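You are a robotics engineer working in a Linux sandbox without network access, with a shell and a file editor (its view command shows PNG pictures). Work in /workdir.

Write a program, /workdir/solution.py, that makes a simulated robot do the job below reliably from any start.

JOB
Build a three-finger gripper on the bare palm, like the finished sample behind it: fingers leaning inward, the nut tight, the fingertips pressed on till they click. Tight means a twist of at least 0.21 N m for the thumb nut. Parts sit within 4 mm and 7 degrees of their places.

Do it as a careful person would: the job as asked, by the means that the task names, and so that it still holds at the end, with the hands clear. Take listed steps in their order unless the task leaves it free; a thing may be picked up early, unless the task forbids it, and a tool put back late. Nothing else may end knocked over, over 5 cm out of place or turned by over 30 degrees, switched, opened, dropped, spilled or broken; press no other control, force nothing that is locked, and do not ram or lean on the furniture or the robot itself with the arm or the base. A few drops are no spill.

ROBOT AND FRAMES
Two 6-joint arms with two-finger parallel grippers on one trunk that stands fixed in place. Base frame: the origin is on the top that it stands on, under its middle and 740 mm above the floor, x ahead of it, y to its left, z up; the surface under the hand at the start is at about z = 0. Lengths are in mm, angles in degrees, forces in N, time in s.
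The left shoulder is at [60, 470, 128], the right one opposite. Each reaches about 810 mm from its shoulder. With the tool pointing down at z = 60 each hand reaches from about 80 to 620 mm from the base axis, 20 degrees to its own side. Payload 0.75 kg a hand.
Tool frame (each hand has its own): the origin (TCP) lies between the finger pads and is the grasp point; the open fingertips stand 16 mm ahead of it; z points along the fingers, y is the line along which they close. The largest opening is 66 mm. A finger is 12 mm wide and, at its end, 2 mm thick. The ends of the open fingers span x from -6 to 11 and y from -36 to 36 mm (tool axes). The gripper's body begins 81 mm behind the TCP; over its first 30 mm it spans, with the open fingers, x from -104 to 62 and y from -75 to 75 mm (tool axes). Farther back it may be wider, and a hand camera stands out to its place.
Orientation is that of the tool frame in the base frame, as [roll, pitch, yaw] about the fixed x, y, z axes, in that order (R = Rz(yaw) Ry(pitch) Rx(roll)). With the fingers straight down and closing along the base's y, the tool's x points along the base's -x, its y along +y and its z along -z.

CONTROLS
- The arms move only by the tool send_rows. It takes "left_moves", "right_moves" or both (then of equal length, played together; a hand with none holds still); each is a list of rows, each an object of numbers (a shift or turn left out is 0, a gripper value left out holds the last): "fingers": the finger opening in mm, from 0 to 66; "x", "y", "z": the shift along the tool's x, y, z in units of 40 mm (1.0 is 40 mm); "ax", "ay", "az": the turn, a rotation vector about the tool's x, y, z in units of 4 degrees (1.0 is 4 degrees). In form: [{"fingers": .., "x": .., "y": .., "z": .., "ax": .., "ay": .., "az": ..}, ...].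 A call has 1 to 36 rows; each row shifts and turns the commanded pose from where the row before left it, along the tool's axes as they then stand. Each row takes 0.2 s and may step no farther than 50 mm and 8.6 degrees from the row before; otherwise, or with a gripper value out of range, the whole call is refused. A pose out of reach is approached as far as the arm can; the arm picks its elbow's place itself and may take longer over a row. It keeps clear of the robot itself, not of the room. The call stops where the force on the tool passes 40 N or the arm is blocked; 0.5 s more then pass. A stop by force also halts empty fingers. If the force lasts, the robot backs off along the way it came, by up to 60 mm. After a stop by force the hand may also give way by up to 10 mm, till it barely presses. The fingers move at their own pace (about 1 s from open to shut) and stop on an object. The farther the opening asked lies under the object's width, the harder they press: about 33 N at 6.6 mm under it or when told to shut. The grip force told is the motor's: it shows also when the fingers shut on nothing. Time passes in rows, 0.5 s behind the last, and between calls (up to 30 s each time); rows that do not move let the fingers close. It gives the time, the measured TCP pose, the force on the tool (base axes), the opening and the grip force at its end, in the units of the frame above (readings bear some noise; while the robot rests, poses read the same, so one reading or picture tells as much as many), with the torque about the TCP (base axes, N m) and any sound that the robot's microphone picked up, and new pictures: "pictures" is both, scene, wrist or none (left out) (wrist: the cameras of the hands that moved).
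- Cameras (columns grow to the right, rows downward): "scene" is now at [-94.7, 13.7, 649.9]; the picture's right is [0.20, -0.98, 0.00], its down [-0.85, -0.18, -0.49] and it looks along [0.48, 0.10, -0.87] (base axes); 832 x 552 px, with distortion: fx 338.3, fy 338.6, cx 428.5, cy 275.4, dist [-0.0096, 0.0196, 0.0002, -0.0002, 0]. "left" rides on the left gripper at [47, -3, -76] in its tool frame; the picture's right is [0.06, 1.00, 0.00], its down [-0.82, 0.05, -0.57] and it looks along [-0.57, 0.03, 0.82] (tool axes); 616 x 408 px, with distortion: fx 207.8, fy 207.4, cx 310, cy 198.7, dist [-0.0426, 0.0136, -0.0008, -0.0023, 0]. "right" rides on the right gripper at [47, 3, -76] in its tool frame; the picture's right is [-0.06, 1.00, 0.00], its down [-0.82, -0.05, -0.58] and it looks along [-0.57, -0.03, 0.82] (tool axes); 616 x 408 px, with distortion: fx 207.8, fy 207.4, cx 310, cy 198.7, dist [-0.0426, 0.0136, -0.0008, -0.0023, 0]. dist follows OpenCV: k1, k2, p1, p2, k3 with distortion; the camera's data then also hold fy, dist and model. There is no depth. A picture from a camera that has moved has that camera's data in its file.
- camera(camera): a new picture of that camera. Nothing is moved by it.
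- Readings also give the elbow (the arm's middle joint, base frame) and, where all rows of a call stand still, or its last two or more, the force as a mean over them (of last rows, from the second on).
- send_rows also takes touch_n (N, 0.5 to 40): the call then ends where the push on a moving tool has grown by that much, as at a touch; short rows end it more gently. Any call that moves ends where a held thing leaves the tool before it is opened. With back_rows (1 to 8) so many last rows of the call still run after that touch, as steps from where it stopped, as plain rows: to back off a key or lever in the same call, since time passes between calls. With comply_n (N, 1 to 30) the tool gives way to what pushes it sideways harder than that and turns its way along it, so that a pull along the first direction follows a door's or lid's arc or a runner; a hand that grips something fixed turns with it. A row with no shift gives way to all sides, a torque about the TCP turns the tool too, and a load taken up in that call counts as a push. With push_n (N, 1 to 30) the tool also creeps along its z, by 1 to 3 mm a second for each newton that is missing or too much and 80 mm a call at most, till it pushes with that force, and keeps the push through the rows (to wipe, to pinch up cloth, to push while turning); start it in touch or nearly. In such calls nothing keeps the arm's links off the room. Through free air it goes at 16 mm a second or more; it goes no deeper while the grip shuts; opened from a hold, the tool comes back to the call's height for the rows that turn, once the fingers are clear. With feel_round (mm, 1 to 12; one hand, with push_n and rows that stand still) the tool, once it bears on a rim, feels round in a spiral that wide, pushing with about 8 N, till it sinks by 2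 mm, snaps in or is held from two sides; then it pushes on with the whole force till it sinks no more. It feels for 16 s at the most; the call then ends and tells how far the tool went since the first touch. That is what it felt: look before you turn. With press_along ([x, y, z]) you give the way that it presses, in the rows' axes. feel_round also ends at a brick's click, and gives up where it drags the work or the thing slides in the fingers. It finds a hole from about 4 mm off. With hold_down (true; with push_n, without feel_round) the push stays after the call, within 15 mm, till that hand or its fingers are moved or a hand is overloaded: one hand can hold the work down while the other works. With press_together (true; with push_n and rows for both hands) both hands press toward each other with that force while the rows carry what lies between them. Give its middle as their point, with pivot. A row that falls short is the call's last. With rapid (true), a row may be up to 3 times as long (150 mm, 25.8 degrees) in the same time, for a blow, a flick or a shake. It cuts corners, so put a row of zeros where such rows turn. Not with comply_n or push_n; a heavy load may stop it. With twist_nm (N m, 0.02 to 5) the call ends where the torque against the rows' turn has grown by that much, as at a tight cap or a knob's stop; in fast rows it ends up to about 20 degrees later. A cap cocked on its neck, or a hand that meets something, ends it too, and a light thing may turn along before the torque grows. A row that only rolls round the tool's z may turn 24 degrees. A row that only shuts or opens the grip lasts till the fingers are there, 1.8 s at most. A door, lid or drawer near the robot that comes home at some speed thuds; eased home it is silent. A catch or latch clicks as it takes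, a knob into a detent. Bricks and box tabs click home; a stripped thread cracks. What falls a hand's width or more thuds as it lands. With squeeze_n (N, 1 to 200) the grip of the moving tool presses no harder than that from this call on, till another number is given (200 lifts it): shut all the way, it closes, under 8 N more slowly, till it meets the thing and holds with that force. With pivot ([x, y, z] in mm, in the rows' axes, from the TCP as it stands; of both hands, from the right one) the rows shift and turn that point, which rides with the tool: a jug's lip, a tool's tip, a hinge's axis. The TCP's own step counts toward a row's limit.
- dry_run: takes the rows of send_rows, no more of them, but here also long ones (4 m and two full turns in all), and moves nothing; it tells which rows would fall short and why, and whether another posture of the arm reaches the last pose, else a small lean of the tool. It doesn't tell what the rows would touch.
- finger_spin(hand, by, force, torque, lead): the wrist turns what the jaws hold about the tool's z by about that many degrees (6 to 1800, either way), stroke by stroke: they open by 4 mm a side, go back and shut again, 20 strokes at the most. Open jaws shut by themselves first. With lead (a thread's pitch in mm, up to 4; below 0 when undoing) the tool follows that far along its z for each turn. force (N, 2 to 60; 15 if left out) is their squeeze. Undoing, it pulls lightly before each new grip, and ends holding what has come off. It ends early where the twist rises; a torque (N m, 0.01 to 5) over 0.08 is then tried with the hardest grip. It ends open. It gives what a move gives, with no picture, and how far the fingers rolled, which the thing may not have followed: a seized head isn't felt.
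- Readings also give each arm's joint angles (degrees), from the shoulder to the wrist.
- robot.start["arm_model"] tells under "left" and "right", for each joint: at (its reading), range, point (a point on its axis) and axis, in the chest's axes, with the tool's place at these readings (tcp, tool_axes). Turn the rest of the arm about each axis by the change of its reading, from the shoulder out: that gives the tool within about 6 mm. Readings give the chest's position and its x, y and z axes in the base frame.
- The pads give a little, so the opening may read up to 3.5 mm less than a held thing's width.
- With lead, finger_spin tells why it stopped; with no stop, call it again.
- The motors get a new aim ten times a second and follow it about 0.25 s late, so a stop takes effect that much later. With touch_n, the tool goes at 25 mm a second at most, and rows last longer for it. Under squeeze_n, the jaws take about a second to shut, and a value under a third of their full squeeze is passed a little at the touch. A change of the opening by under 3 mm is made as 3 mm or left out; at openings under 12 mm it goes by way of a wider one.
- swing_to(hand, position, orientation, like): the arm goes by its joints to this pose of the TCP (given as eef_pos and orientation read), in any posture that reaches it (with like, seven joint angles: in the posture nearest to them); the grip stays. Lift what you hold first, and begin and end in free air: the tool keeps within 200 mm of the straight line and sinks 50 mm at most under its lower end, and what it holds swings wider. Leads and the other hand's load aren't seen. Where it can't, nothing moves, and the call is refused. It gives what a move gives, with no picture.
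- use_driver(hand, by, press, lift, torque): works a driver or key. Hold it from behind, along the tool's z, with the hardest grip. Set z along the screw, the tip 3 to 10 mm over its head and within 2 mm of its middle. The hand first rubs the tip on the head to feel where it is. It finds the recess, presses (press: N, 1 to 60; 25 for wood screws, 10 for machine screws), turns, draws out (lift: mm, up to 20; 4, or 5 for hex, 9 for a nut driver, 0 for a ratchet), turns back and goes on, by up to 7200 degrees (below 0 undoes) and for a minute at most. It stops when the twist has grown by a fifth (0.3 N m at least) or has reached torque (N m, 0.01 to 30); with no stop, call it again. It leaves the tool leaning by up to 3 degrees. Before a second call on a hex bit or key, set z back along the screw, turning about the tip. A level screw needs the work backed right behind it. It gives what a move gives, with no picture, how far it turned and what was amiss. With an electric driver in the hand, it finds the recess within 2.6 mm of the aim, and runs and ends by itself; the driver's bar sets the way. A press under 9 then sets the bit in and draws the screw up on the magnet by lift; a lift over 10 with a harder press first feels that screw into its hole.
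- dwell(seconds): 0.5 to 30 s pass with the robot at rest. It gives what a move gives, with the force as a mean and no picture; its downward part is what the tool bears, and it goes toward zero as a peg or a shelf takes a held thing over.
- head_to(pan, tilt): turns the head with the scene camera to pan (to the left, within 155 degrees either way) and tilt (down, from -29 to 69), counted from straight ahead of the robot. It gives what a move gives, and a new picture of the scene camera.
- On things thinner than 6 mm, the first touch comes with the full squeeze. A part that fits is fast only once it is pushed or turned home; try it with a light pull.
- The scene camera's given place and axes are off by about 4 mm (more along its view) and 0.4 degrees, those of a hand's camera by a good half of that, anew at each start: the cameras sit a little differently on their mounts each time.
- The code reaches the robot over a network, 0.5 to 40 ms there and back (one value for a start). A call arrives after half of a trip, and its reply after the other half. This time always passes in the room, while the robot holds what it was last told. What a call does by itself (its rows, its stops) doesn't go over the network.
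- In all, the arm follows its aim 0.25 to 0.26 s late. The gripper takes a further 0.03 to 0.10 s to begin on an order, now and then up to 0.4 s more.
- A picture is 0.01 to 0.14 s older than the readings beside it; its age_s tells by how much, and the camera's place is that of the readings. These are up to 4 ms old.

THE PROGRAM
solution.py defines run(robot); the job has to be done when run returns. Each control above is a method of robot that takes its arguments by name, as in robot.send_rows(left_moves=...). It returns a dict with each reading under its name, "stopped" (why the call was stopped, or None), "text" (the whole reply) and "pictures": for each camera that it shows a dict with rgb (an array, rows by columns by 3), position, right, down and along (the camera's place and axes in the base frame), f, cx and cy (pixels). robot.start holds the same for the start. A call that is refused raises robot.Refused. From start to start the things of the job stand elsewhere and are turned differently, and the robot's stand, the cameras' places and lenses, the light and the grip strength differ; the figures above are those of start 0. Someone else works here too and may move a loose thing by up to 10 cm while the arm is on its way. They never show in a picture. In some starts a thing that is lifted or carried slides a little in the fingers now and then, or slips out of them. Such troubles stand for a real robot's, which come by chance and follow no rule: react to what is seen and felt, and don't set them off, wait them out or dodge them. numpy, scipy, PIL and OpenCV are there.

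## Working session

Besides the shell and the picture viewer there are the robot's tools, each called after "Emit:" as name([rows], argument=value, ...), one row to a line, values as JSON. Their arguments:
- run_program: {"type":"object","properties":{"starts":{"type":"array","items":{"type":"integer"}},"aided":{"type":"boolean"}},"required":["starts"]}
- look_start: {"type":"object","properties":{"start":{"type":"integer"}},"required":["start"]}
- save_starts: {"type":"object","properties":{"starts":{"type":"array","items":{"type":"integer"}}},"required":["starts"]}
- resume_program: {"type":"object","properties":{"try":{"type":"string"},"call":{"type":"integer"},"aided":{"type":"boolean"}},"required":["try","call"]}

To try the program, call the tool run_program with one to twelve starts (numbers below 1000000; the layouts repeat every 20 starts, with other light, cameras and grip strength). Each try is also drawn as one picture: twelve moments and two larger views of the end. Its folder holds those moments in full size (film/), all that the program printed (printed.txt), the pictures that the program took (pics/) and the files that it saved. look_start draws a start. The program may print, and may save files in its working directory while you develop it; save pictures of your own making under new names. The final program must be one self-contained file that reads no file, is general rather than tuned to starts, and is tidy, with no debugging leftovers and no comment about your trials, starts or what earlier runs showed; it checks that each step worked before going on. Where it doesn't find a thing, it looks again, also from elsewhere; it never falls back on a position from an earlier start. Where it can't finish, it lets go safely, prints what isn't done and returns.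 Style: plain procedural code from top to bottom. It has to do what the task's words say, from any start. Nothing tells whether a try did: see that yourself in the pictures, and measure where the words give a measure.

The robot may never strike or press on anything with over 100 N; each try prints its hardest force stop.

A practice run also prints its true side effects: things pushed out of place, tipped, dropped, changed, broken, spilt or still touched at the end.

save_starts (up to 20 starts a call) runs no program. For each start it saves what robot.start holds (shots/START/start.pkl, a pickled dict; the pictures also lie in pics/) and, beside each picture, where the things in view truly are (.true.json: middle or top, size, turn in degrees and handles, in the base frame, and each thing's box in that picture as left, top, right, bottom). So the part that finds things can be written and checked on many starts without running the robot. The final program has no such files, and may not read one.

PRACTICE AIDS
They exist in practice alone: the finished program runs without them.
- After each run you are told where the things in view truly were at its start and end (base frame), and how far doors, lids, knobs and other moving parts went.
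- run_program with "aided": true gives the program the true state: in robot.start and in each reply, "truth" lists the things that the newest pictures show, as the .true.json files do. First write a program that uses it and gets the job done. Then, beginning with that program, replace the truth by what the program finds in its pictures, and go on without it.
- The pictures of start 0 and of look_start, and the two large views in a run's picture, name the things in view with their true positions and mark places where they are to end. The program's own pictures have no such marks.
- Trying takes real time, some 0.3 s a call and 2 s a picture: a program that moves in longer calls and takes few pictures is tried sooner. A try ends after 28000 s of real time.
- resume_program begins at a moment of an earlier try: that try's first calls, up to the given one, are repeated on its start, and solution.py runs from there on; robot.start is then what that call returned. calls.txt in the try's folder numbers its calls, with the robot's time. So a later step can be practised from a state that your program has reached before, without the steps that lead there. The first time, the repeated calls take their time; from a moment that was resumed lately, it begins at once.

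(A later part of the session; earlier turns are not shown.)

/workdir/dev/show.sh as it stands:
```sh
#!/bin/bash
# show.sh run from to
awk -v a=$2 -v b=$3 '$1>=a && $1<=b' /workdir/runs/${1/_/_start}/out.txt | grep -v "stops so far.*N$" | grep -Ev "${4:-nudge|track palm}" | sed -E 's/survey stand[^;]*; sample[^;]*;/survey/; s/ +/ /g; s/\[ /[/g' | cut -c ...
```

```bash
cd /workdir && python3 dev/sum.py runs/025_start179 | cut -c1-220 | head -60; sed -n 80,140p dev/x_trace.py
```

```text
== runs/025_start179
; 29 knuckle l p0  | -0(13N) OK; 56 knuckle l p0  !!59 approach : replan; 59 knuckle l p0  | 12/0.9(15N) 12/1.1(13N) | OK; 95 knuckle l p0  <left hand out of reach, approached as far as the arm can: row 2 (row 2> <left h
; 111 knuckle l p-15  !!122 pick : the left hand does not get to the knuckle; 127 knuckle l p0  <left hand out of reach, approached as far as the arm can: row 4 (row 4> !!130 first_look : the knuckle is not where it was 
; 134 knuckle l p-15  !!146 pick : the left hand does not get to the knuckle; 152 knuckle l p0  <left hand out of reach, approached as far as the arm can: row 1 (row 1> !!155 first_look : the knuckle is not where it was 
; 159 knuckle l p0  !!162 first_look : the knuckle is not where it was seen [168 inspect] <left hand out of reach, approached as far as the arm can: row 10 (row > <left hand out of reach, approached as far as the arm can
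; 199 knuckle l p0  <left hand out of reach, approached as far as the arm can: row 6 (row 6> <left hand out of reach, approached as far as the arm can: row 1 (row 1> <left hand out of reach, approached as far as the arm 
; 235 knuckle l p0  | 12/1.0(14N) 12/1.1(14N) 12/1.1(13N) | 0(16N) OK; 276 knuckle l p30  <left hand out of reach, approached as far as the arm can: row 2 (row 2> <left hand out of reach, approached as far as the arm can
; 293 knuckle l p15  <left hand out of reach, approached as far as the arm can: row 1 (row 1> <left hand out of reach, approached as far as the arm can: row 18 (row > !!297 approach : replan
; 297 knuckle l p0  !!302 send : the left arm stopped in row 5 (left hand): the force ; 308 knuckle l p30  | 12(14N) | | 12(14N) | 12/0.9(13N) 12/1.1(16N) | | 12(16N) 12(15N) 12(17N) 12(16N) !!392 mount : the knuckle doe
; 397 knuckle l p30  | | 12(13N) 12(13N) 12(15N) 12/0.8(13N) | 12(12N) | | 12(12N) 12/0.9(13N) | 12(13N) 12(12N) 12(14N) !!471 mount : the knuckle does not go in
; 484 knuckle l p0  | 0(13N) OK; 514 plate l p0  | 1(16N) OK; 546 nut l p0  | OK h8.25 s s s h5.63 s s s h2.46 s ~0.14 ~0.15 ~0.27 ~0.21 ~0.19 ~0.28 ~0.33 ~0.33 T h1.47
; 700 finger l p-15  | OK; 730 finger r p30  | OK; 757 finger l p0  | OK; 784 finger r p30  | OK; 813 tip l p0  | -2(13N) -2(15N) -3(18N) -3(21N) snap -13(16N) <left hand out of reach, approached as far as the arm can: r
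; 847 tip l p15  | 3/2.7(13N) snap OK; 875 tip r p0 RELAY ; 895 tip l p0  | -3(13N) -3/1.1(14N) -3/1.5(15N) -3/2.5(21N) -4/2.1(24N) -6/0.9(18N) snap OK [930 press_home] !!953 press_home : the tip is not on its peg
; 959 tip l p15  !!963 first_look : the tip is not where it was seen; 968 tip l p0  !!972 first_look : the tip is not where it was seen; 977 tip l p0  !!981 first_look : the tip is not where it was seen
; 986 tip r p15 RELAY  !!989 first_look : the tip is not where it was seen; 994 tip r p15 RELAY  !!997 first_look : the tip is not where it was seen; 1003 tip l p15  !!1006 first_look : the tip is not where it was seen
; 1012 tip l p15  !!1015 first_look : the tip is not where it was seen [1020 examine] !!1023 first_look : the tip is not where it was seen; 1029 tip l p15  !!1032 first_look : the tip is not where it was seen
1036 END real 1208s clock 1639.6
def _tr(r, pre, cell, view, thing, doubt, reach, yaws=(0,)):
    if view.size[0] > 700 and r.share > 0.5: return
    log("track", thing.kind, "share %.2f amt %.0f cover %.2f" % (r.share, r.amount, r.cover), np.r_[(r.pose - thing.pose)[:3, 3], to_step(r.change)[3:]])
    g = with_load(cell, thing); _snap(view, [moved(bodies_of(g), r.change)], all_but(cell, g), thing.kind)
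_wrap("track", _tr, quiet=True)
def _sg(r, pre, arm, view):
    v = Record(**{**vars(view), "hand": view.hand[:2]}); b = [(arm.held.shape, arm.held.pose)]
    f = fit_edges(v, b, [], arm.held.pose, [1e-3] * 6, reaches=(1.5,))
    log("grip", "share %.2f amt %.0f" % (f.share, f.amount), "change", to_step(arm.grip @ inv(pre))[[0, 2, 4]], "vs plan", to_step(arm.grip @ arm.grasp.pose), "open", arm.opening); _snap(v, [b], [], "grip")
_wrap("see_grip", _sg, lambda arm, view: arm.grip, quiet=True)
def _sb(r, pre, cell, carry):
    if _T.truth:
        R = tool_pose(carry.arm)[:3, :3].T
        log("relerr", carry.seat.kind, R @ (err_of(carry.arm.held) - err_of(carry.seat.host)), "host", R @ err_of(carry.seat.host))
_wrap("see_both", _sb, quiet=True)
_wrap("see_nut", lambda r, pre, cell, arm, nut: log("nut height", r, "palm", cell.palm.pose[:2, 3], heading(cell.palm.pose[:2, 0]), true_of(nut) and true_of(nut)["centre"]), quiet=True)
_wrap("roll", lambda r, pre, arm, d: log("roll", round(d), "twist", "%.3f" % arm.twist, "q6", arm.q[5], "open", arm.opening, "F", arm.force, "off", (tool_pose(arm) - over_stud(_T.cell, arm, 0))[:3, 3]), quiet=True)
_wrap("calibrate_mount", lambda r, pre, arm, view: log("mount", *r), quiet=True)
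_wrap("make_cell", lambda r, pre, robot: setattr(_T, "cell", r), quiet=True)
_wrap("stroke", lambda r, pre, cell, arm, h, tw: log("STROKE", h, "TIGHT" if is_tight(tw) else ""))
def _nd(r, pre, arm, goal, point): sys._getframe(2).f_code.co_name == "lower" or log("nudge", pre, "->", miss_of(arm, goal, point), "F", arm.force)
_wrap("nudge", _nd, lambda arm, goal, point: miss_of(arm, goal, point)[:3], quiet=True)
_wrap("solve_biases", lambda r, pre, cell, *a: log("misfit", r, np.r_[cell.arms["left"].bias, cell.arms["right"].bias]), quiet=True)
def _pl(r, pre, cell, things, seats):
    if r.cost == np.inf: return log("TROUBLE in plan : nothing")
    log("plan", r.thing.kind, r.side, "pitch", r.grasp.pitch, "w", r.grasp.width, "cost", r.cost, "from", r.start[:3, 3], "to", r.end[:3, 3], "seat" if r.seat else "RELAY", "tilt %.0f>%.0f" % (angle_between(r.start[:3, 2], UP), angle_between(r.end[:3, 2], UP)), "%.1fs" % (time.process_time() - pre), "real %.0fs" % (time.time() - _T.t0))
_wrap("plan", _pl, lambda cell, *a: (checkpoint(cell), time.process_time())[1])
def _sv(r, pre, cell): log("survey", "; ".join("%s%s %.0f %.0f %.0f/%.0f" % (t.kind, "*" if t.on else "", *t.pose[:2, 3], heading(t.pose[:2, 0]), angle_between(t.pose[:3, 2], UP)) for t in cell.things[3:]))
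_wrap("survey", _sv)
def _fs(r, pre, cell, view, thing, seat):
    log("seatfit", thing.kind, "share %.2f cover %.2f" % (r.share, r.cover), r.off, r.sits); _snap(view, [[(thing.shape, r.pose)]], all_but(cell, [thing]), "seat")
_wrap("fit_seat", _fs, quiet=True)
def _cs(r, pre, cell, arm, thing, seat): log("SEATED", thing.kind, true_of(thing) and (true_of(thing)["centre"], true_of(thing)["tilt"]))
_wrap("check_seated", _cs)
_wrap("lower", lambda r, pre, carry, h: log("lower", round(h, 1), "at", offset_from_seat(carry), "rot", miss_of(carry.arm, over_seat(carry, 0), np.zeros(3))[3:], "F", carry.arm.force), quiet=True)
for _n in ("pick", "mount", "put_down", "calibrate", "line_up", "let_go", "tighten", "press_home", "back_off", "inspect", "look_around", "examine", "shove"):
    if _n in globals(): _wrap(_n, before=(lambda n: lambda *a, **k: log(n))(_n))
_wrap("travel", quiet=True)
def _fl(r, pre, cell, arm, thing):
    v = _T.view; f = fit_edges(v, bodies_of([thing]), all_but(cell, [thing]), thing.pose, [1e-3] * 6, reaches=(1.5,))
    log("first", thing.kind, "share %.2f" % f.share, middle_of(thing).round(), "tilt %.0f" % angle_between(thing.pose[:3, 2], UP))
    if not thing.on and thing.pose[2, 2] < 0.95 or pre[2, 2] < 0.95: _snap(v, [bodies_of([thing])], all_but(cell, [thing]), "first")
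_wrap("first_look", _fl, lambda cell, arm, thing: thing.pose, quiet=True)
_wrap("wrist_view", lambda r, pre, *a, **k: setattr(_T, "view", r), quiet=True)
_wrap("approach", lambda r, pre, *a: r or log("TROUBLE in approach : replan"))
_SENDS = []
def _sd(r, pre, arm, aims, **o):
    _SENDS.append(dict(n=_T.n, side=arm.side, q0=pre[0], a0=pre[1], aims=[joints(arm, a) for a in aims], q1=arm.q, F=arm.force, held=arm.held and arm.held.kind, o=o))
_wrap("send", _sd, lambda arm, aims, **o: (arm.q, joints(arm, arm.aim)), quiet=True)
_run = run
def run(robot):
    try: _run(Spy(robot))
    finally: pickle.dump(_SENDS, open("sends.pkl", "wb")); log("END real %.0fs" % (time.time() - _T.t0), "clock", _T.last and _T.last.get("clock"))
```

```bash
cd /workdir && dev/show.sh 025_178 500 612 "nudge|track palm" 190 | head -120
```

```text
500 seatfit finger share 0.90 cover 0.88 [-0.32 -0.45 1.21 -0.66 0.1 1.32] True
500 SEATED finger None
500 plan tip right pitch 15 w 22.0 cost 1.92 from [319.67 -69.17 -0. ] to [283.69 26.2 155.66] seat tilt 0>0 6.7s real 534s
503 track tip share 0.78 amt 45 cover 0.72 [-0.22 -0.52 0.02 -0.07 0.02 -0. ]
503 first tip share 0.78 [319. -70. 14.] tilt 0
503 pick
505 track tip share 0.76 amt 51 cover 0.68 [0.48 0.29 0.32 -0.28 0.2 -0. ]
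513 grip share 0.70 amt 34 change [0.01 -0.67 -0.94] vs plan [0.94 -0.15 -3.78 -0.15 -0.97 0.04] open 19.8
513 mount
514 line_up
515 grip share 0.70 amt 35 change [0.19 -0.27 -0.88] vs plan [1.19 -0.21 -4.04 -0.35 -1.85 0.09] open 19.8
518 lower 19.0 at [0.27 -1.3 19.75] rot [0.08 -0.17 0.04] F [2.6 7.1 2.2]
519 lower 16 at [0.16 0.45 17. ] rot [-0.45 -0.1 -0.31] F [3.1 6.6 2.1]
520 grip share 0.70 amt 34 change [0.32 -0.74 0.69] vs plan [1.45 -0.15 -4.8 -0.2 -1.15 0.05] open 20.5
521 lower 12 at [0.5 0.38 13.15] rot [-0.22 0.01 -0.18] F [3.2 8.1 1.7]
522 lower 9.2 at [0.03 0.37 9.85] rot [-0.23 0.01 -0.24] F [3. 6.8 1.8]
523 lower 5.8 at [-0.35 -0.52 9.7 ] rot [-0.69 0.14 0.13] F [2. 6.7 3.3]
524 lower 5.7 at [0.25 0.08 9.35] rot [-1.19 0.61 -0.14] F [1.4 6. 6.8]
525 lower 5.3 at [0.3 0.51 9.03] rot [-1.35 0.76 -0.09] F [2.8 5.6 11.5]
526 lower 5.0 at [-0.15 0.15 9.01] rot [-1.14 0.68 0.19] F [0.6 0.1 12.8]
527 lower 5.0 at [-0.36 -0.05 9.1 ] rot [-1.14 0.68 0.19] F [0.8 2.4 12.4]
528 lower 5.1 at [-0.43 -0.29 9.09] rot [-1.03 0.76 -0.09] F [0.5 1.7 13.3]
529 lower 5.1 at [0.39 -0.18 9.06] rot [-1.08 0.87 0.23] F [0. -0.2 15.3]
530 lower 5.1 at [0.24 0.01 8.95] rot [-1.06 0.97 0.06] F [0. -0.8 15.6]
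531 lower 5.0 at [-1.38 0.56 8.8 ] rot [-1.07 0.26 -0.02] F [-0.8 -0.8 17.8]
532 lower 4.8 at [-0.54 -0.2 2.04] rot [-0.35 -0.06 -0.14] F [0.2 0.5 16.7]
533 lower -2.0 at [0.17 -0.23 1.12] rot [-0.22 -0. 0.07] F [1. 2.9 20.3]
534 lower -2.9 at [0.29 0.54 0.45] rot [-0.44 -0.04 0.07] F [-0.5 -0.1 20.4]
535 lower -3.5 at [0.6 1.7 -0.95] rot [-0.71 0.15 -0.17] F [0.2 2. 25.6]
536 lower -4.9 at [0.45 0.99 -2.04] rot [-0.63 0.03 0.02] F [1.7 4.8 28.9]
537 lower -6.0 at [0.07 -0.44 -2.95] rot [-0.16 -0.12 -0.01] F [1. 4.5 27.5]
538 grip share 0.56 amt 23 change [-5.42 2.13 -7.58] vs plan [-3.35 -0.48 -2.43 -0.23 -8.73 0.04] open 19.5
538 line_up
540 grip share 0.61 amt 24 change [-0.18 -2.17 2.43] vs plan [-3.63 -0.5 -4.46 -0.33 -6.3 0.06] open 19.5
543 lower 16 at [-0.3 -0.25 12.66] rot [0.21 -0.29 -0.1 ] F [2.9 7.3 2.3]
544 grip share 0.60 amt 24 change [0.11 -0.28 0.27] vs plan [-3.54 -0.5 -4.72 -0.42 -6.03 0.09] open 19.5
545 lower 12 at [0.09 -1.34 11.09] rot [-0.67 -0.54 -0.18] F [2.9 8.3 1.9]
546 lower 10.1 at [0.96 0.71 10.72] rot [-1.03 0.29 -0.14] F [4.1 7.5 2.8]
547 lower 6.7 at [-0.71 -0.87 4.11] rot [-0.43 0.08 0.4 ] F [2.9 6.3 1.7]
548 lower 0.1 at [-0.05 -0.3 2.58] rot [-0.81 0.61 0.13] F [1.4 5.4 3.1]
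549 lower -1.4 at [-1.28 -0.65 2.05] rot [-1.13 0.91 0.02] F [1.8 6.2 6.1]
550 lower -2.0 at [-1.79 -1.54 2.19] rot [-0.61 0.24 -0.02] F [-2.3 -6.4 1.3]
551 lower -1.8 at [-0.09 0.65 1.85] rot [-0.36 0.07 -0.1 ] F [-3. -4.4 3.3]
552 lower -2.1 at [0.31 0.8 1.24] rot [-0.16 0. 0.08] F [-3. -5.1 5.1]
553 lower -2.8 at [0.68 1.66 -0.35] rot [-0.42 0.18 0.14] F [2.1 7.5 15.1]
554 keys [('heard', 'snap')]
554 >> send_rows {} heard: snap
554 lower -4.3 at [-0.42 1.01 -4.04] rot [-0.12 -0.11 -0.37] F [1.3 4.9 15.8]
554 let_go
557 seatfit tip share 0.31 cover 0.34 [-0.16 0.24 7.14 -0.56 0.28 0.02] False
557 TROUBLE in check_seated : the tip does not sit in its seat
557 back_off
564 survey palm 296 61 12/0; plate* 296 61 12/0; knuckle* 264 97 132/0; knuckle* 281 15 -109/0; knuckle* 344 70 12/0; nut* 296 61 12/0; holder 399 -139 92/1; finger* 281 16 -108/0; finger* 2
564 examine
567 track tip share 0.53 amt 12 cover 0.00 [-17.85 6.5 9.53 -4.03 -2.59 12.03]
567 TROUBLE in first_look : the tip is not where it was seen
567 back_off
572 survey palm 296 61 12/0; plate* 296 61 12/0; knuckle* 264 97 132/0; knuckle* 281 15 -109/0; knuckle* 344 70 12/0; nut* 296 61 12/0; holder 399 -139 92/1; finger* 281 16 -108/0; finger* 2
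572 plan tip left pitch 0 w 22.0 cost 1.13 from [416.06 59.15 0. ] to [271.3 88.18 155.03] seat tilt 0>0 6.2s real 631s
575 track tip share 0.01 amt 1 cover 0.00 [7.19 11.61 0. -0. -0. 0. ]
575 TROUBLE in first_look : the tip is not where it was seen
575 back_off
580 survey palm 296 61 12/0; plate* 296 61 12/0; knuckle* 264 97 132/0; knuckle* 281 15 -109/0; knuckle* 344 70 12/0; nut* 296 61 12/0; holder 399 -139 92/1; finger* 281 16 -108/0; finger* 2
580 plan tip left pitch 0 w 22.0 cost 1.13 from [416.1 59.14 0. ] to [271.3 88.18 155.03] seat tilt 0>0 6.2s real 653s
583 track tip share 0.01 amt 0 cover 0.00 [32.63 -4.76 0. 0. 0. 0. ]
583 TROUBLE in first_look : the tip is not where it was seen
583 back_off
588 survey palm 296 61 12/0; plate* 296 61 12/0; knuckle* 264 97 132/0; knuckle* 281 15 -109/0; knuckle* 344 70 12/0; nut* 296 61 12/0; holder 399 -139 92/1; finger* 281 16 -108/0; finger* 2
588 examine
591 track tip share 0.45 amt 14 cover 0.00 [-16.46 -3.69 -0.9 -0.31 -2.01 10.02]
591 TROUBLE in first_look : the tip is not where it was seen
591 back_off
596 survey palm 296 61 12/0; plate* 296 61 12/0; knuckle* 264 97 132/0; knuckle* 281 15 -109/0; knuckle* 344 70 12/0; nut* 296 61 12/0; holder 399 -139 92/1; finger* 281 16 -108/0; finger* 2
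596 examine
599 track tip share 0.34 amt 16 cover 0.00 [8.45 -15.88 -1.25 -0.11 2.45 -10.73]
599 TROUBLE in first_look : the tip is not where it was seen
599 back_off
604 survey palm 296 61 12/0; plate* 296 61 12/0; knuckle* 264 97 132/0; knuckle* 281 15 -109/0; knuckle* 344 70 12/0; nut* 296 61 12/0; holder 399 -139 92/1; finger* 281 16 -108/0; finger* 2
604 examine
607 track tip share 0.69 amt 13 cover 0.00 [-19.43 6.23 9.89 -3.76 -0.75 11.27]
607 TROUBLE in first_look : the tip is not where it was seen
607 back_off
612 survey palm 296 61 12/0; plate* 296 61 12/0; knuckle* 264 97 132/0; knuckle* 281 15 -109/0; knuckle* 344 70 12/0; nut* 296 61 12/0; holder 399 -139 92/1; finger* 281 16 -108/0; finger* 2
612 plan tip left pitch 0 w 22.0 cost 1.13 from [416.08 59.15 0. ] to [271.3 88.18 155.03] seat tilt 0>0 5.9s real 721s
```

```bash
cd /workdir && ls runs/025_start178 | grep -E "^f5(2|3|4|5|6)" | tr '\n' ' '; H=330 python3 dev/pic.py 025_178:520 025_178:538 025_178:544 025_178:557 025_178:f557:seat 025_178:564 025_178:567
```

```text
f520_119_grip.jpg f520_120_palm.jpg f538_121_grip.jpg f538_122_palm.jpg f540_123_grip.jpg f540_124_palm.jpg f544_125_grip.jpg f544_126_palm.jpg f557_127_palm.jpg f557_128_seat.jpg f567_129_tip.jpg 025_178:520 569_right.png 520
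025_178:538 587_right.png 538
025_178:544 593_right.png 544
025_178:557 607_right.png 557
025_178:564 614_scene.png 564
025_178:567 617_right.png 567
```

View /tmp/m.png

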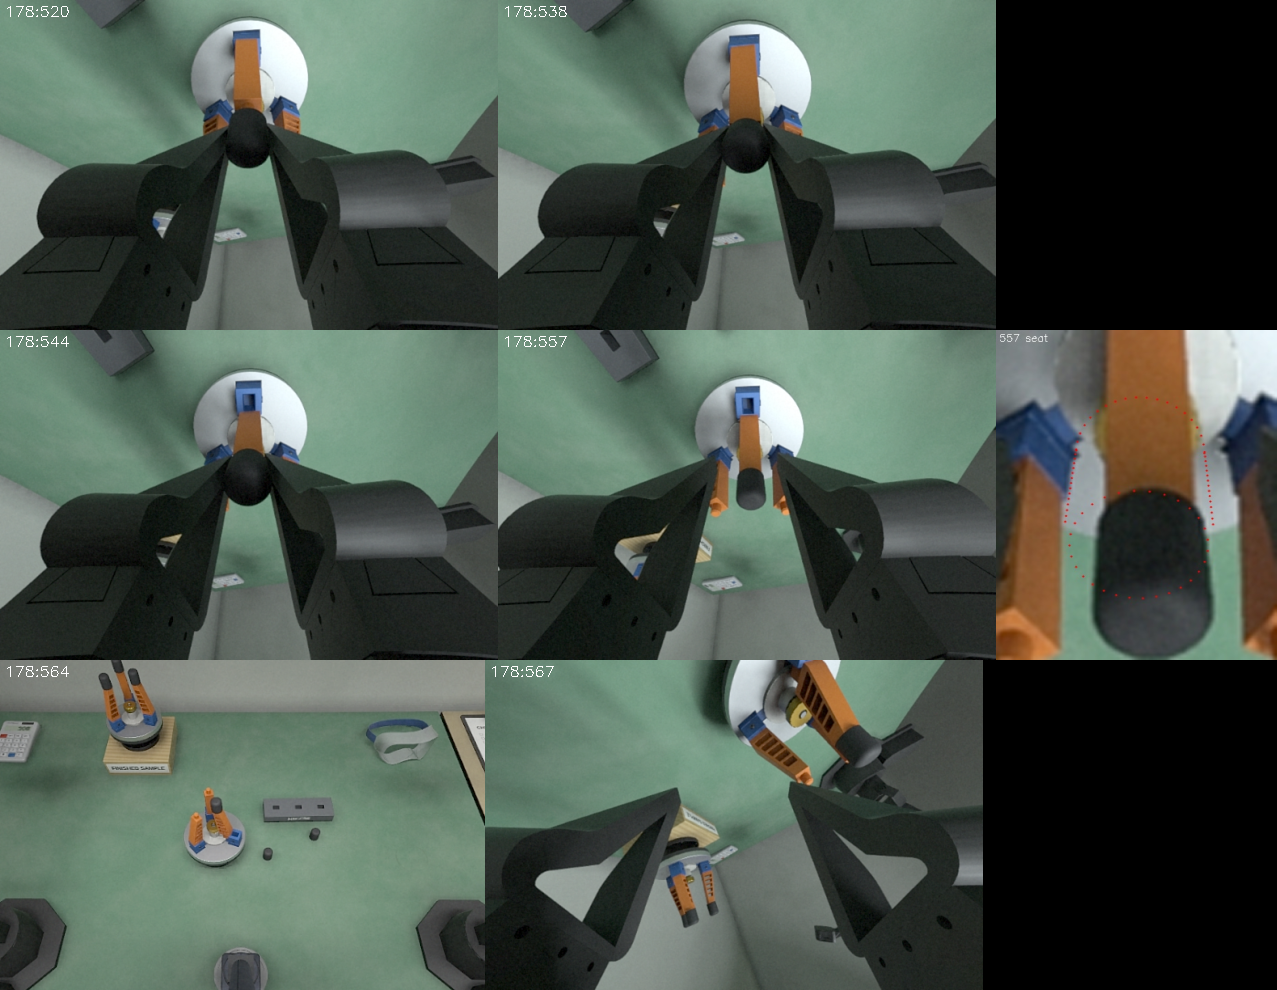

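```bash
cd /workdir && dev/show.sh 025_179 813 965 "nudge|track palm" 170 | head -150
```

```text
813 seatfit finger share 0.85 cover 0.87 [0.12 -0.08 0.45 -0.1 -0.16 0.79] True
813 SEATED finger None
813 plan tip left pitch 0 w 22.0 cost 0.74 from [205.92 -32.89 -0. ] to [326.47 141.24 155.5 ] seat tilt 0>0 5.1s real 863s
817 track tip share 0.77 amt 40 cover 0.77 [-3.6 -1.99 0.04 0.72 0.46 0.04]
817 first tip share 0.72 [202. -35. 14.] tilt 0
817 pick
819 track tip share 0.71 amt 42 cover 0.79 [-0.52 0.02 0.21 0.73 0.54 0. ]
825 grip share 0.68 amt 32 change [-0.59 -0.01 2.67] vs plan [-0.4 0.13 -0.42 -0.05 2.18 0. ] open 20.3
825 mount
826 line_up
827 grip share 0.72 amt 32 change [-3.84 4.91 8.78] vs plan [-4.3 0.25 4.56 0.04 10.95 -0. ] open 20.2
830 lower 23.1 at [0.08 -0.21 22.87] rot [-0.02 -0.13 0.06] F [0.8 1.1 1.8]
831 lower 16.9 at [0.08 -0.27 16.03] rot [-0.79 -0.78 0.08] F [0.2 -0.1 -0.2]
832 grip share 0.66 amt 31 change [-0.22 -0.25 1.36] vs plan [-4.4 0.34 4.4 0.23 12.31 -0.02] open 20.9
833 lower 12 at [-0.7 1.07 10.87] rot [-0.47 -0.38 0.08] F [3.3 -3.9 1.8]
834 lower 9.9 at [0.29 0. 10.34] rot [0.4 0.46 0.02] F [3.4 -3.7 1.5]
835 lower 6.3 at [-0.73 0.97 4.13] rot [0.32 0.41 0.01] F [3.1 -3.7 1.4]
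836 lower 0.1 at [-0.48 0.76 1.93] rot [0.81 0.75 0.09] F [2.5 -3.5 3.4]
837 lower -2.1 at [0.1 -0.26 1.81] rot [1.62 1.33 -0.42] F [2. -2.8 6.9]
838 lower -2.2 at [-0.02 -0.27 1.52] rot [1.63 1.32 -0.12] F [1.2 -1.3 8.7]
839 lower -2.5 at [-0.41 -0.82 1.12] rot [1.72 1.37 0.28] F [0. -0.7 11.4]
840 lower -2.9 at [-0.08 0.11 -1.57] rot [1.24 1.17 -0.14] F [0.1 -0.7 12.8]
841 lower -5.6 at [0.02 0.06 -2.07] rot [1.11 1.19 0.13] F [-1.1 0.4 15.2]
842 lower -6.1 at [-0.02 -0.11 -2.67] rot [1.07 1.06 -0.34] F [-1.2 1.3 18.4]
843 lower -6.7 at [0.32 -0.35 -3.15] rot [0.91 0.95 -0.14] F [-1.3 1.1 21.1]
844 keys [('heard', 'snap')]
844 >> send_rows {} heard: snap
844 lower -7.2 at [0.25 -0.45 -12.88] rot [-0.23 0.15 0.17] F [0.5 -0.3 15.8]
844 let_go
845 >> send_rows {} left hand out of reach, approached as far as the arm can: row 1 (row 1: the arm can't take that pose from this posture; short by 0.0 mm and 4.0 degree
847 seatfit tip share 0.79 cover 0.63 [0.31 0.07 -0.71 0.13 -0.16 -0. ] True
847 SEATED tip None
847 plan tip left pitch 15 w 22.0 cost 2.24 from [188.73 -116.16 -0. ] to [332.39 80.31 155.24] seat tilt 0>0 3.1s real 908s
850 track tip share 0.55 amt 32 cover 0.63 [-3.93 -4.54 0.07 0.4 0.12 -0.03]
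850 first tip share 0.54 [185. -121. 14.] tilt 0
850 pick
852 track tip share 0.58 amt 39 cover 0.66 [-0.27 -0.34 0.11 0.18 -0.12 -0.01]
860 grip share 0.65 amt 30 change [0.06 -3.33 -0.75] vs plan [1.12 0.05 -3.72 -0.07 -0.22 0.02] open 18.9
860 mount
861 line_up
862 grip share 0.67 amt 31 change [-0.09 0.12 0.07] vs plan [1.02 -0. -3.59 -0.03 -0.15 0.01] open 18.9
865 lower 16.3 at [0.02 -1.01 16.15] rot [-0.46 0.04 0.25] F [-0.3 -0.2 0.9]
866 grip share 0.71 amt 36 change [0.58 -0.95 -0.52] vs plan [1.64 0. -4.53 -0.09 -0.66 0.02] open 19.5
867 lower 12 at [0.4 -1.95 12.77] rot [0.25 0.31 -0. ] F [0.3 -1.4 2. ]
868 lower 11 at [0.49 -0.74 10.54] rot [0.13 -0.26 -0.02] F [-1.5 -0.2 0.1]
869 lower 6.5 at [1. -1.13 7.75] rot [0.14 -0.26 0.17] F [1.1 -0.6 5. ]
870 lower 3.7 at [1.16 -1.01 4.34] rot [0.13 -0.12 0.34] F [2.3 -2.1 9.8]
871 lower 0.3 at [2.58 -0.89 3.24] rot [0.38 0.6 -0.25] F [2.5 -3. 13.2]
872 >> send_rows {} heard: snap
872 lower -0.8 at [0.82 -0.79 -0.32] rot [0.18 0.37 -0.15] F [-0.4 1.1 6.6]
872 let_go
875 seatfit tip share 0.77 cover 0.77 [0.64 -0.56 -1.11 0.12 0.42 0.01] True
875 SEATED tip None
875 plan tip right pitch 0 w 22.0 cost 5.69 from [270.51 -209.79 -0. ] to [140. 0. 0.] RELAY tilt 0>0 3.4s real 950s
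879 track tip share 0.84 amt 43 cover 0.78 [-1.89 -7.47 -0.01 0.06 -0.36 -0.01]
879 first tip share 0.84 [269. -217. 13.] tilt 0
879 pick
881 track tip share 0.78 amt 45 cover 0.75 [-0.12 0.1 -0.1 0.34 -0.55 0.01]
888 grip share 0.72 amt 31 change [-3.15 3.42 4.66] vs plan [-3.86 -0.15 1.8 0.22 4.76 -0.01] open 19.8
888 put_down
890 grip share 0.69 amt 29 change [-0.05 0.22 0.06] vs plan [-3.91 -0.15 2.02 0.32 4.82 -0.01] open 19.8
893 let_go
895 plan tip left pitch 0 w 22.0 cost 1.34 from [140.05 -0.11 0. ] to [384.36 115.2 155.67] seat tilt 0>0 2.3s real 970s
899 track tip share 0.60 amt 34 cover 0.70 [-0.84 2.88 0.07 0.47 0.5 -0.02]
899 first tip share 0.56 [139. 3. 14.] tilt 0
899 pick
901 track tip share 0.56 amt 34 cover 0.77 [-1.05 0.07 0.24 0.47 0.75 0.02]
907 grip share 0.73 amt 33 change [-6.15 5.95 13.56] vs plan [-6.65 0.24 6.73 0.02 14.69 -0. ] open 20.3
907 mount
908 line_up
909 grip share 0.71 amt 32 change [0.24 0.12 -0.66] vs plan [-6.48 0.23 6.78 -0.03 14.03 0. ] open 20.2
912 lower 17.2 at [0. -1.08 16.59] rot [-0.4 -0.17 0.07] F [0.9 -0.1 2. ]
913 grip share 0.64 amt 30 change [0.16 -0.52 0.44] vs plan [-6.28 0.29 6.31 0.04 14.46 -0.01] open 20.9
914 lower 12 at [1.15 -0.63 11.77] rot [-0.72 -0.4 -0.11] F [0.1 -1.2 2.4]
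915 lower 10.8 at [-0.32 0.27 8.56] rot [-0.91 -0.77 -0.14] F [0.8 -0.8 1.3]
916 lower 4.6 at [-0.9 -1.39 0.72] rot [-1.27 -1.52 0.4 ] F [-2.6 2. 1.1]
917 lower -3.3 at [-0.06 -1.45 -1.2 ] rot [0.03 -0.13 0.26] F [2.5 -3.1 6.1]
918 lower -5.2 at [-0.24 -1.34 -1.4 ] rot [0.5 0.35 0.17] F [3.1 -3.7 8.5]
919 lower -5.4 at [0.35 -0.16 -1.6 ] rot [1.03 0.95 -0.05] F [2.9 -2.7 9.8]
920 lower -5.6 at [0.73 0.04 -2.42] rot [0.36 0.41 -0.46] F [-3.5 3.4 9.3]
921 lower -6.4 at [0.27 -0.48 -2.91] rot [0.4 0.31 -0.13] F [-4.1 3.2 12.6]
922 lower -6.9 at [0.56 -0.89 -3.1 ] rot [0.4 0.31 -0.03] F [-3.8 3.3 14.5]
923 lower -7.1 at [0.83 -1.21 -3.29] rot [0.19 0.03 0.03] F [-4. 3.3 15. ]
924 lower -7.3 at [1.66 -1.91 -3.48] rot [0.4 0.31 -0.03] F [0.9 -1.4 20.8]
925 lower -7.5 at [1.43 -1.57 -3.88] rot [0.56 0.47 -0.06] F [0.8 -2.7 23.6]
926 lower -7.9 at [0.53 -0.75 -6.09] rot [0.31 0.28 0.17] F [0.2 -0.5 18.4]
927 >> send_rows {'pictures': 'wrist'} heard: snap
927 grip share 0.65 amt 30 change [-0.1 -1.25 1.35] vs plan [-6.23 0.29 5.21 0.03 15.81 -0. ] open 20.9
927 let_go
930 seatfit tip share 0.80 cover 0.68 [0.71 0.29 -1.19 -0.14 0.21 -0.01] True
930 SEATED tip None
930 press_home
953 TROUBLE in press_home : the tip is not on its peg
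953 back_off
959 survey palm 349 111 4/1; plate* 348 112 4/1; knuckle* 397 115 5/1; nut* 348 112 4/1; holder 366 -126 117/0; finger* 328 68 -118/1; finger* 321 151 125/1; finger* 397 
959 plan tip left pitch 15 w 22.0 cost 4.83 from [542.21 149.82 0. ] to [383.63 114.17 156.04] seat tilt 0>1 1.7s real 1053s
963 track tip share 0.22 amt 8 cover 0.00 [5.19 33.26 0. 0.08 -0.08 -0. ]
963 TROUBLE in first_look : the tip is not where it was seen
963 back_off
```

```bash
cd /workdir && dev/show.sh 025_179 930 953 "xxx" 200 | head -50; H=330 python3 dev/pic.py 025_179:907 025_179:f907:grip 025_179:913 025_179:f913:grip 025_179:827 025_179:f827:grip 025_179:930
```

```text
930 track palm share 0.66 amt 421 cover 0.61 [0.84 -0.34 0.58 -0.07 -0.12 0.1 ]
930 seatfit tip share 0.80 cover 0.68 [0.71 0.29 -1.19 -0.14 0.21 -0.01] True
930 SEATED tip None
930 press_home
933 track palm share 0.76 amt 471 cover 0.74 [0.39 -0.83 -0.3 -0.42 -0. 0.02]
937 nudge [0.78 -0.41 -4.03] -> [-0.03 -0.21 5.05 -0.44 -0.56 0.25] F [1.6 -1. 1.9]
938 nudge [0.09 -0.28 -4.03] -> [-0.96 0.8 -2.21 -0.2 -0.36 0.24] F [0.2 -1.6 10.5]
939 nudge [-0.93 0.78 -4.02] -> [-0.46 1.43 -3.74 0.37 -0.16 0.14] F [1.6 -3.2 18.4]
940 nudge [-0.46 1.42 -3.98] -> [0.07 -0.68 -4.21 0.45 0.19 -0.07] F [4. -4.1 10.2]
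941 nudge [0.07 -0.68 -3.97] -> [0. -0.14 -3.8 0.98 0.49 -0.08] F [4.3 -4.9 13.4]
942 nudge [0. -0.14 -3.94] -> [0.13 -0.19 -3.89 1.2 0.78 -0.09] F [3.1 -2.8 15.4]
943 nudge [0.13 -0.19 -3.93] -> [0.28 -0.25 -3.83 1.04 0.93 0. ] F [-1.7 1.4 15.5]
944 nudge [0.28 -0.25 -3.93] -> [1.02 -0.9 -4.31 0.97 1.12 0.1 ] F [3. -4. 10.9]
945 nudge [1.02 -0.89 -3.94] -> [-0.05 -0.03 -3.57 0.31 0.57 -0.08] F [-4.5 3.3 14.6]
946 nudge [-0.04 -0.03 -3.97] -> [0.11 -0.33 -4.35 0.38 0.69 0.12] F [2.5 -3.5 9.8]
947 nudge [0.11 -0.33 -3.97] -> [0.84 -0.94 -3.89 0.78 1.05 -0.1 ] F [4. -4.2 12. ]
948 nudge [0.84 -0.94 -3.95] -> [0.12 -0.05 -3.64 0.28 0.66 0.12] F [-4.4 4. 14. ]
949 nudge [0.12 -0.05 -3.98] -> [0.63 -0.51 -4.34 0.47 0.73 -0.18] F [3.3 -3.7 11.2]
950 nudge [0.62 -0.51 -3.96] -> [-0.21 0.41 -3.9 0.93 1.21 -0. ] F [3.4 -4.2 14.3]
951 nudge [-0.21 0.41 -3.94] -> [-0.2 0.41 -3.87 1.34 1.57 0.08] F [2.3 -2.5 15.9]
952 nudge [-0.2 0.41 -3.91] -> [-0.45 0.78 -3.88 1.59 1.77 0.07] F [0.3 0. 15.8]
953 TROUBLE in press_home : the tip is not on its peg
953 back_off
025_179:907 961_left.png 907
025_179:913 968_left.png 913
025_179:827 880_left.png 827
025_179:930 985_left.png 930
```

View /tmp/m.png

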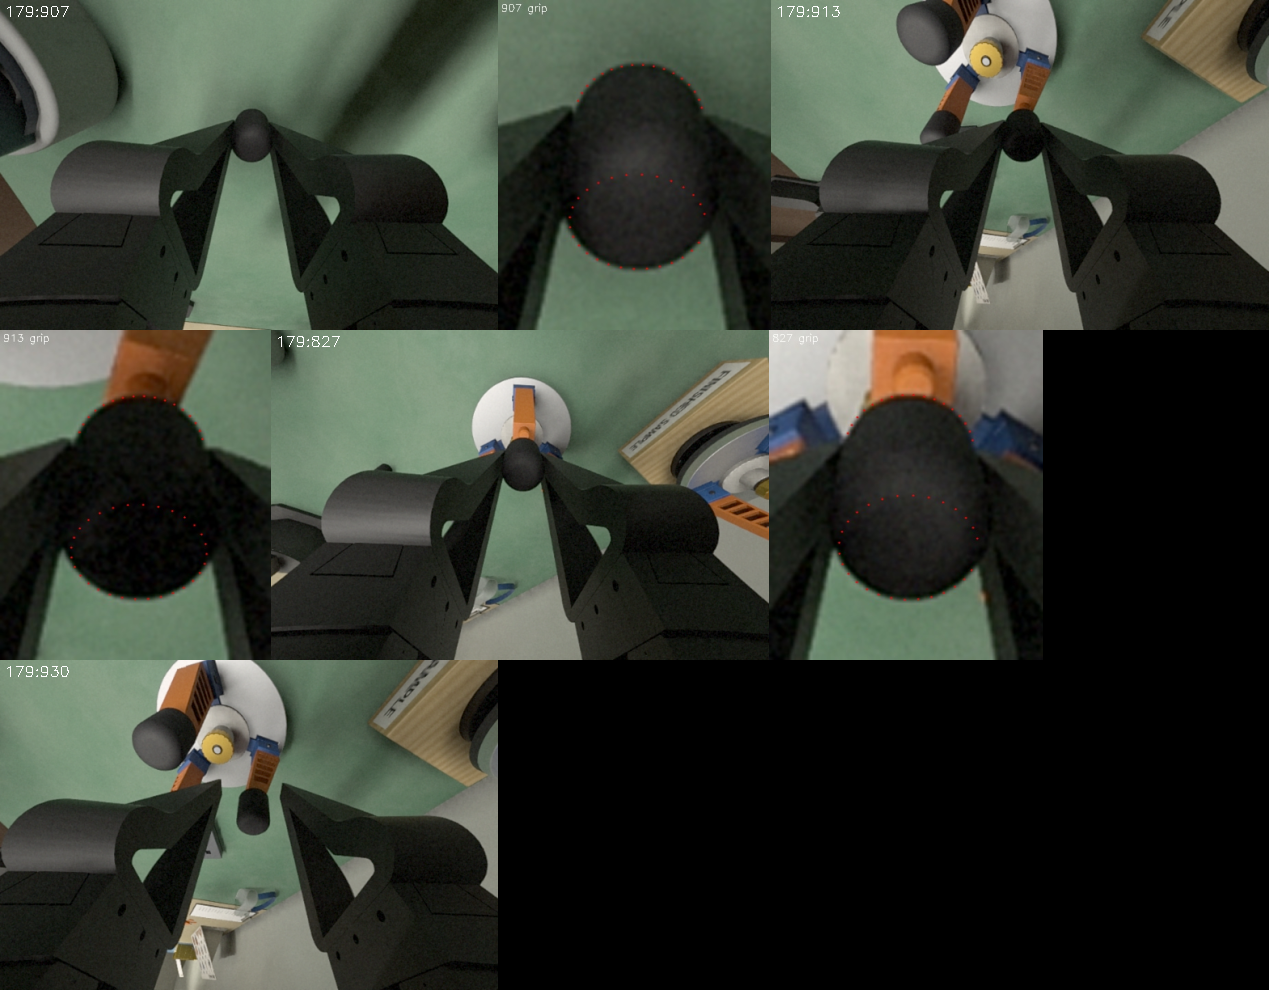

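```bash
cd /workdir && dev/show.sh 025_179 20 135 "track palm|lower|grip|seatfit|misfit|mount " 330 | head -70
```

```text
 29 plan knuckle left pitch 0 w 24.0 cost 0.37 from [212.64 121.71 -0.21] to [323.41 149.36 46. ] seat tilt 0>0 1.2s real 57s
 32 track knuckle share 0.95 amt 84 cover 0.83 [-3. 1.11 0.01 -0.11 -0.16 -0.71]
 32 first knuckle share 0.95 [210. 115. 19.] tilt 0
 32 pick
 34 track knuckle share 0.92 amt 82 cover 0.86 [-0.35 0.06 0.06 -0.05 0.05 0.02]
 36 nudge [-0.31 -1.06 -1.31] -> [-0.22 -0.91 0.62 -0.26 -0.17 0.05] F [0.3 -1.5 1.3]
 37 nudge [-0.2 -0.92 -4.38] -> [0.33 -1.44 5. -0.52 -0.59 0.15] F [-0.1 -1.3 2.2]
 38 nudge [0.33 -1.44 5. ] -> [-0.1 -1.95 6. -0.54 -0.39 0.04] F [1.4 -2.6 -0.5]
 39 nudge [-0.1 -1.95 6. ] -> [0.42 -0.2 -0.26 0.11 0.17 -0.06] F [0.7 -3.9 -1.2]
 42 mount
 43 line_up
 53 let_go
 56 SEATED knuckle None
 56 plan knuckle left pitch 0 w 24.2 cost 0.85 from [118.64 259.81 -0.21] to [327.95 65.76 46.71] seat tilt 0>0 0.7s real 80s
 59 track knuckle share 0.04 amt 4 cover 0.00 [7.69 -31.94 0.01 0.02 0.01 -19.11]
 59 first knuckle share 0.83 [59. 327. 18.] tilt 0
 59 TROUBLE in approach : replan
 59 plan knuckle left pitch 0 w 24.0 cost 0.93 from [438.56 255.11 -0.21] to [398.37 111.56 46.92] seat tilt 0>0 0.7s real 88s
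 62 track knuckle share 0.94 amt 99 cover 0.86 [2.69 2.23 -0.02 0.22 0.26 -1.35]
 62 first knuckle share 0.95 [438. 265. 19.] tilt 0
 62 pick
 64 track knuckle share 0.95 amt 95 cover 0.83 [0.32 0.07 0.16 0.18 -0.36 0.13]
 66 nudge [0.04 -1.23 -4.8 ] -> [0.68 -0.19 2.37 -0.12 -0.27 0.21] F [0.5 1. 1.6]
 67 nudge [0.69 -0.15 -2.63] -> [0.57 0.13 2.34 -0.16 -0.18 0.1 ] F [0.2 0.2 0.7]
 70 mount
 71 line_up
 81 line_up
 92 let_go
 95 SEATED knuckle None
 95 plan knuckle left pitch 0 w 24.2 cost 1.39 from [52.75 332.05 -0.81] to [327.99 66.16 46.78] seat tilt 0>0 0.3s real 119s
 98 track knuckle share 0.79 amt 79 cover 0.61 [0.78 -0.19 -0.08 -0.33 -0.04 0.05]
 98 first knuckle share 0.80 [60. 327. 18.] tilt 0
 98 pick
 99 >> send_rows {} left hand out of reach, approached as far as the arm can: row 2 (row 2: the arm would meet the robot's body; short by 14.0 mm and 1.0 degrees)
100 track knuckle share 0.76 amt 77 cover 0.59 [-0.07 0.03 -0.15 0.02 0.15 -0.44]
101 >> send_rows {} left hand out of reach, approached as far as the arm can: row 1 (row 1: the arm would meet the robot's body; short by 7.0 mm and 0.0 degrees)
102 >> send_rows {} left hand out of reach, approached as far as the arm can: row 1 (row 1: the arm would meet the robot's body; short by 7.0 mm and 1.0 degrees)
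102 nudge [-1.8 -1.1 -36.05] -> [-1.7 -1.1 -35.95 0.23 1.02 0.06] F [0.1 -0.3 2.8]
103 >> send_rows {} left hand out of reach, approached as far as the arm can: row 1 (row 1: the arm would meet the robot's body; short by 5.0 mm and 1.0 degrees)
103 nudge [-1.71 -1.13 -40.95] -> [-1.71 -1.23 -40.85 0.23 1.02 0.06] F [0. 0.2 1.9]
105 nudge [-0.43 2.86 -40.9 ] -> [0.41 2.16 -42.61 0.73 0.05 0.05] F [0.6 -3. -0.4]
106 >> send_rows {} left hand out of reach, approached as far as the arm can: row 1 (row 1: the arm would meet the robot's body; short by 5.0 mm and 2.0 degrees)
106 nudge [0.41 2.16 -42.61] -> [0.24 0.94 -42.12 0.53 -0.04 0.06] F [0.4 0. 1.6]
106 TROUBLE in pick : the left hand does not get to the knuckle
106 back_off
111 survey palm 350 109 3/0; plate 345 308 0/0; knuckle 53 332 139/0; knuckle* 398 112 4/0; knuckle* 323 150 124/0; nut 272 407 0/0; holder 370 -128 117/0; finger* 395 -175 -62/0; finger* 369 -126 -62/0; finger* 344 -78 -62/0; tip 206 -33 0/0; tip 271 -210 -0/0; tip 189 -116 -0/0
111 plan knuckle left pitch -15 w 24.0 cost 5.09 from [53.46 331.89 -1.05] to [327.99 66.16 46.78] seat tilt 0>0 0.3s real 134s
114 track knuckle share 0.79 amt 64 cover 0.89 [-0.2 -0.41 0. 0.19 0.23 1.5 ]
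114 first knuckle share 0.80 [60. 326. 18.] tilt 0
114 pick
116 track knuckle share 0.85 amt 69 cover 0.88 [-0.83 0.69 -0.05 0.23 0.17 -0.95]
118 nudge [-1.33 4.48 -49.27] -> [0.95 0.41 -46.82 3.01 0.42 0.53] F [2.5 -2.5 -0.2]
119 nudge [-0.07 1.27 -51.64] -> [2. -4. -44.36 1.24 -0.29 0.62] F [-0.1 -0.2 1.8]
121 nudge [1.87 3.84 -45.05] -> [1.54 3.96 -47.19 3.12 -0.19 0.29] F [0.4 -2.4 -0.9]
122 nudge [1.54 3.96 -47.19] -> [2.1 0.55 -44.06 2.02 -0.44 1.04] F [0.1 -0.7 1.7]
122 TROUBLE in pick : the left hand does not get to the knuckle
122 back_off
127 survey palm 350 109 3/0; plate 345 308 0/0; knuckle 52 332 139/0; knuckle* 398 112 4/0; knuckle* 323 150 124/0; nut 272 407 0/0; holder 370 -128 117/0; finger* 395 -175 -62/0; finger* 369 -126 -62/0; finger* 344 -78 -62/0; tip 206 -33 0/0; tip 271 -210 -0/0; tip 189 -116 -0/0
127 plan knuckle left pitch 0 w 24.2 cost 5.4 from [52.43 332.17 -1.1 ] to [327.99 66.16 46.78] seat tilt 0>0 0.3s real 150s
129 >> send_rows {} left hand out of reach, approached as far as the arm can: row 4 (row 4: joint 5 at its end (1 is at the shoulder); short by 11.0 mm and 0.0 degrees)
130 track knuckle share 0.00 amt 0 cover 0.00 [2.18 1.81 0. 0. -0. -20. ]
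130 TROUBLE in first_look : the knuckle is not where it was seen
130 back_off
133 >> send_rows {} left hand out of reach, approached as far as the arm can: row 1 (row 1: joint 5 at its end (1 is at the shoulder); short by 12.0 mm and 5.0 degrees)
134 survey palm 350 109 3/0; plate 345 308 0/0; knuckle* 398 112 4/0; knuckle* 323 150 124/0; nut 272 407 0/0; holder 370 -128 117/0; finger* 395 -175 -62/0; finger* 369 -126 -62/0; finger* 344 -78 -62/0; tip 206 -33 0/0; tip 271 -210 -0/0; tip 189 -116 -0/0; knuckle 57 327 140/0
134 plan knuckle left pitch -15 w 24.0 cost 3.92 from [56.93 326.53 -0.22] to [327.99 66.16 46.78] seat tilt 0>0 0.3s real 160s
```

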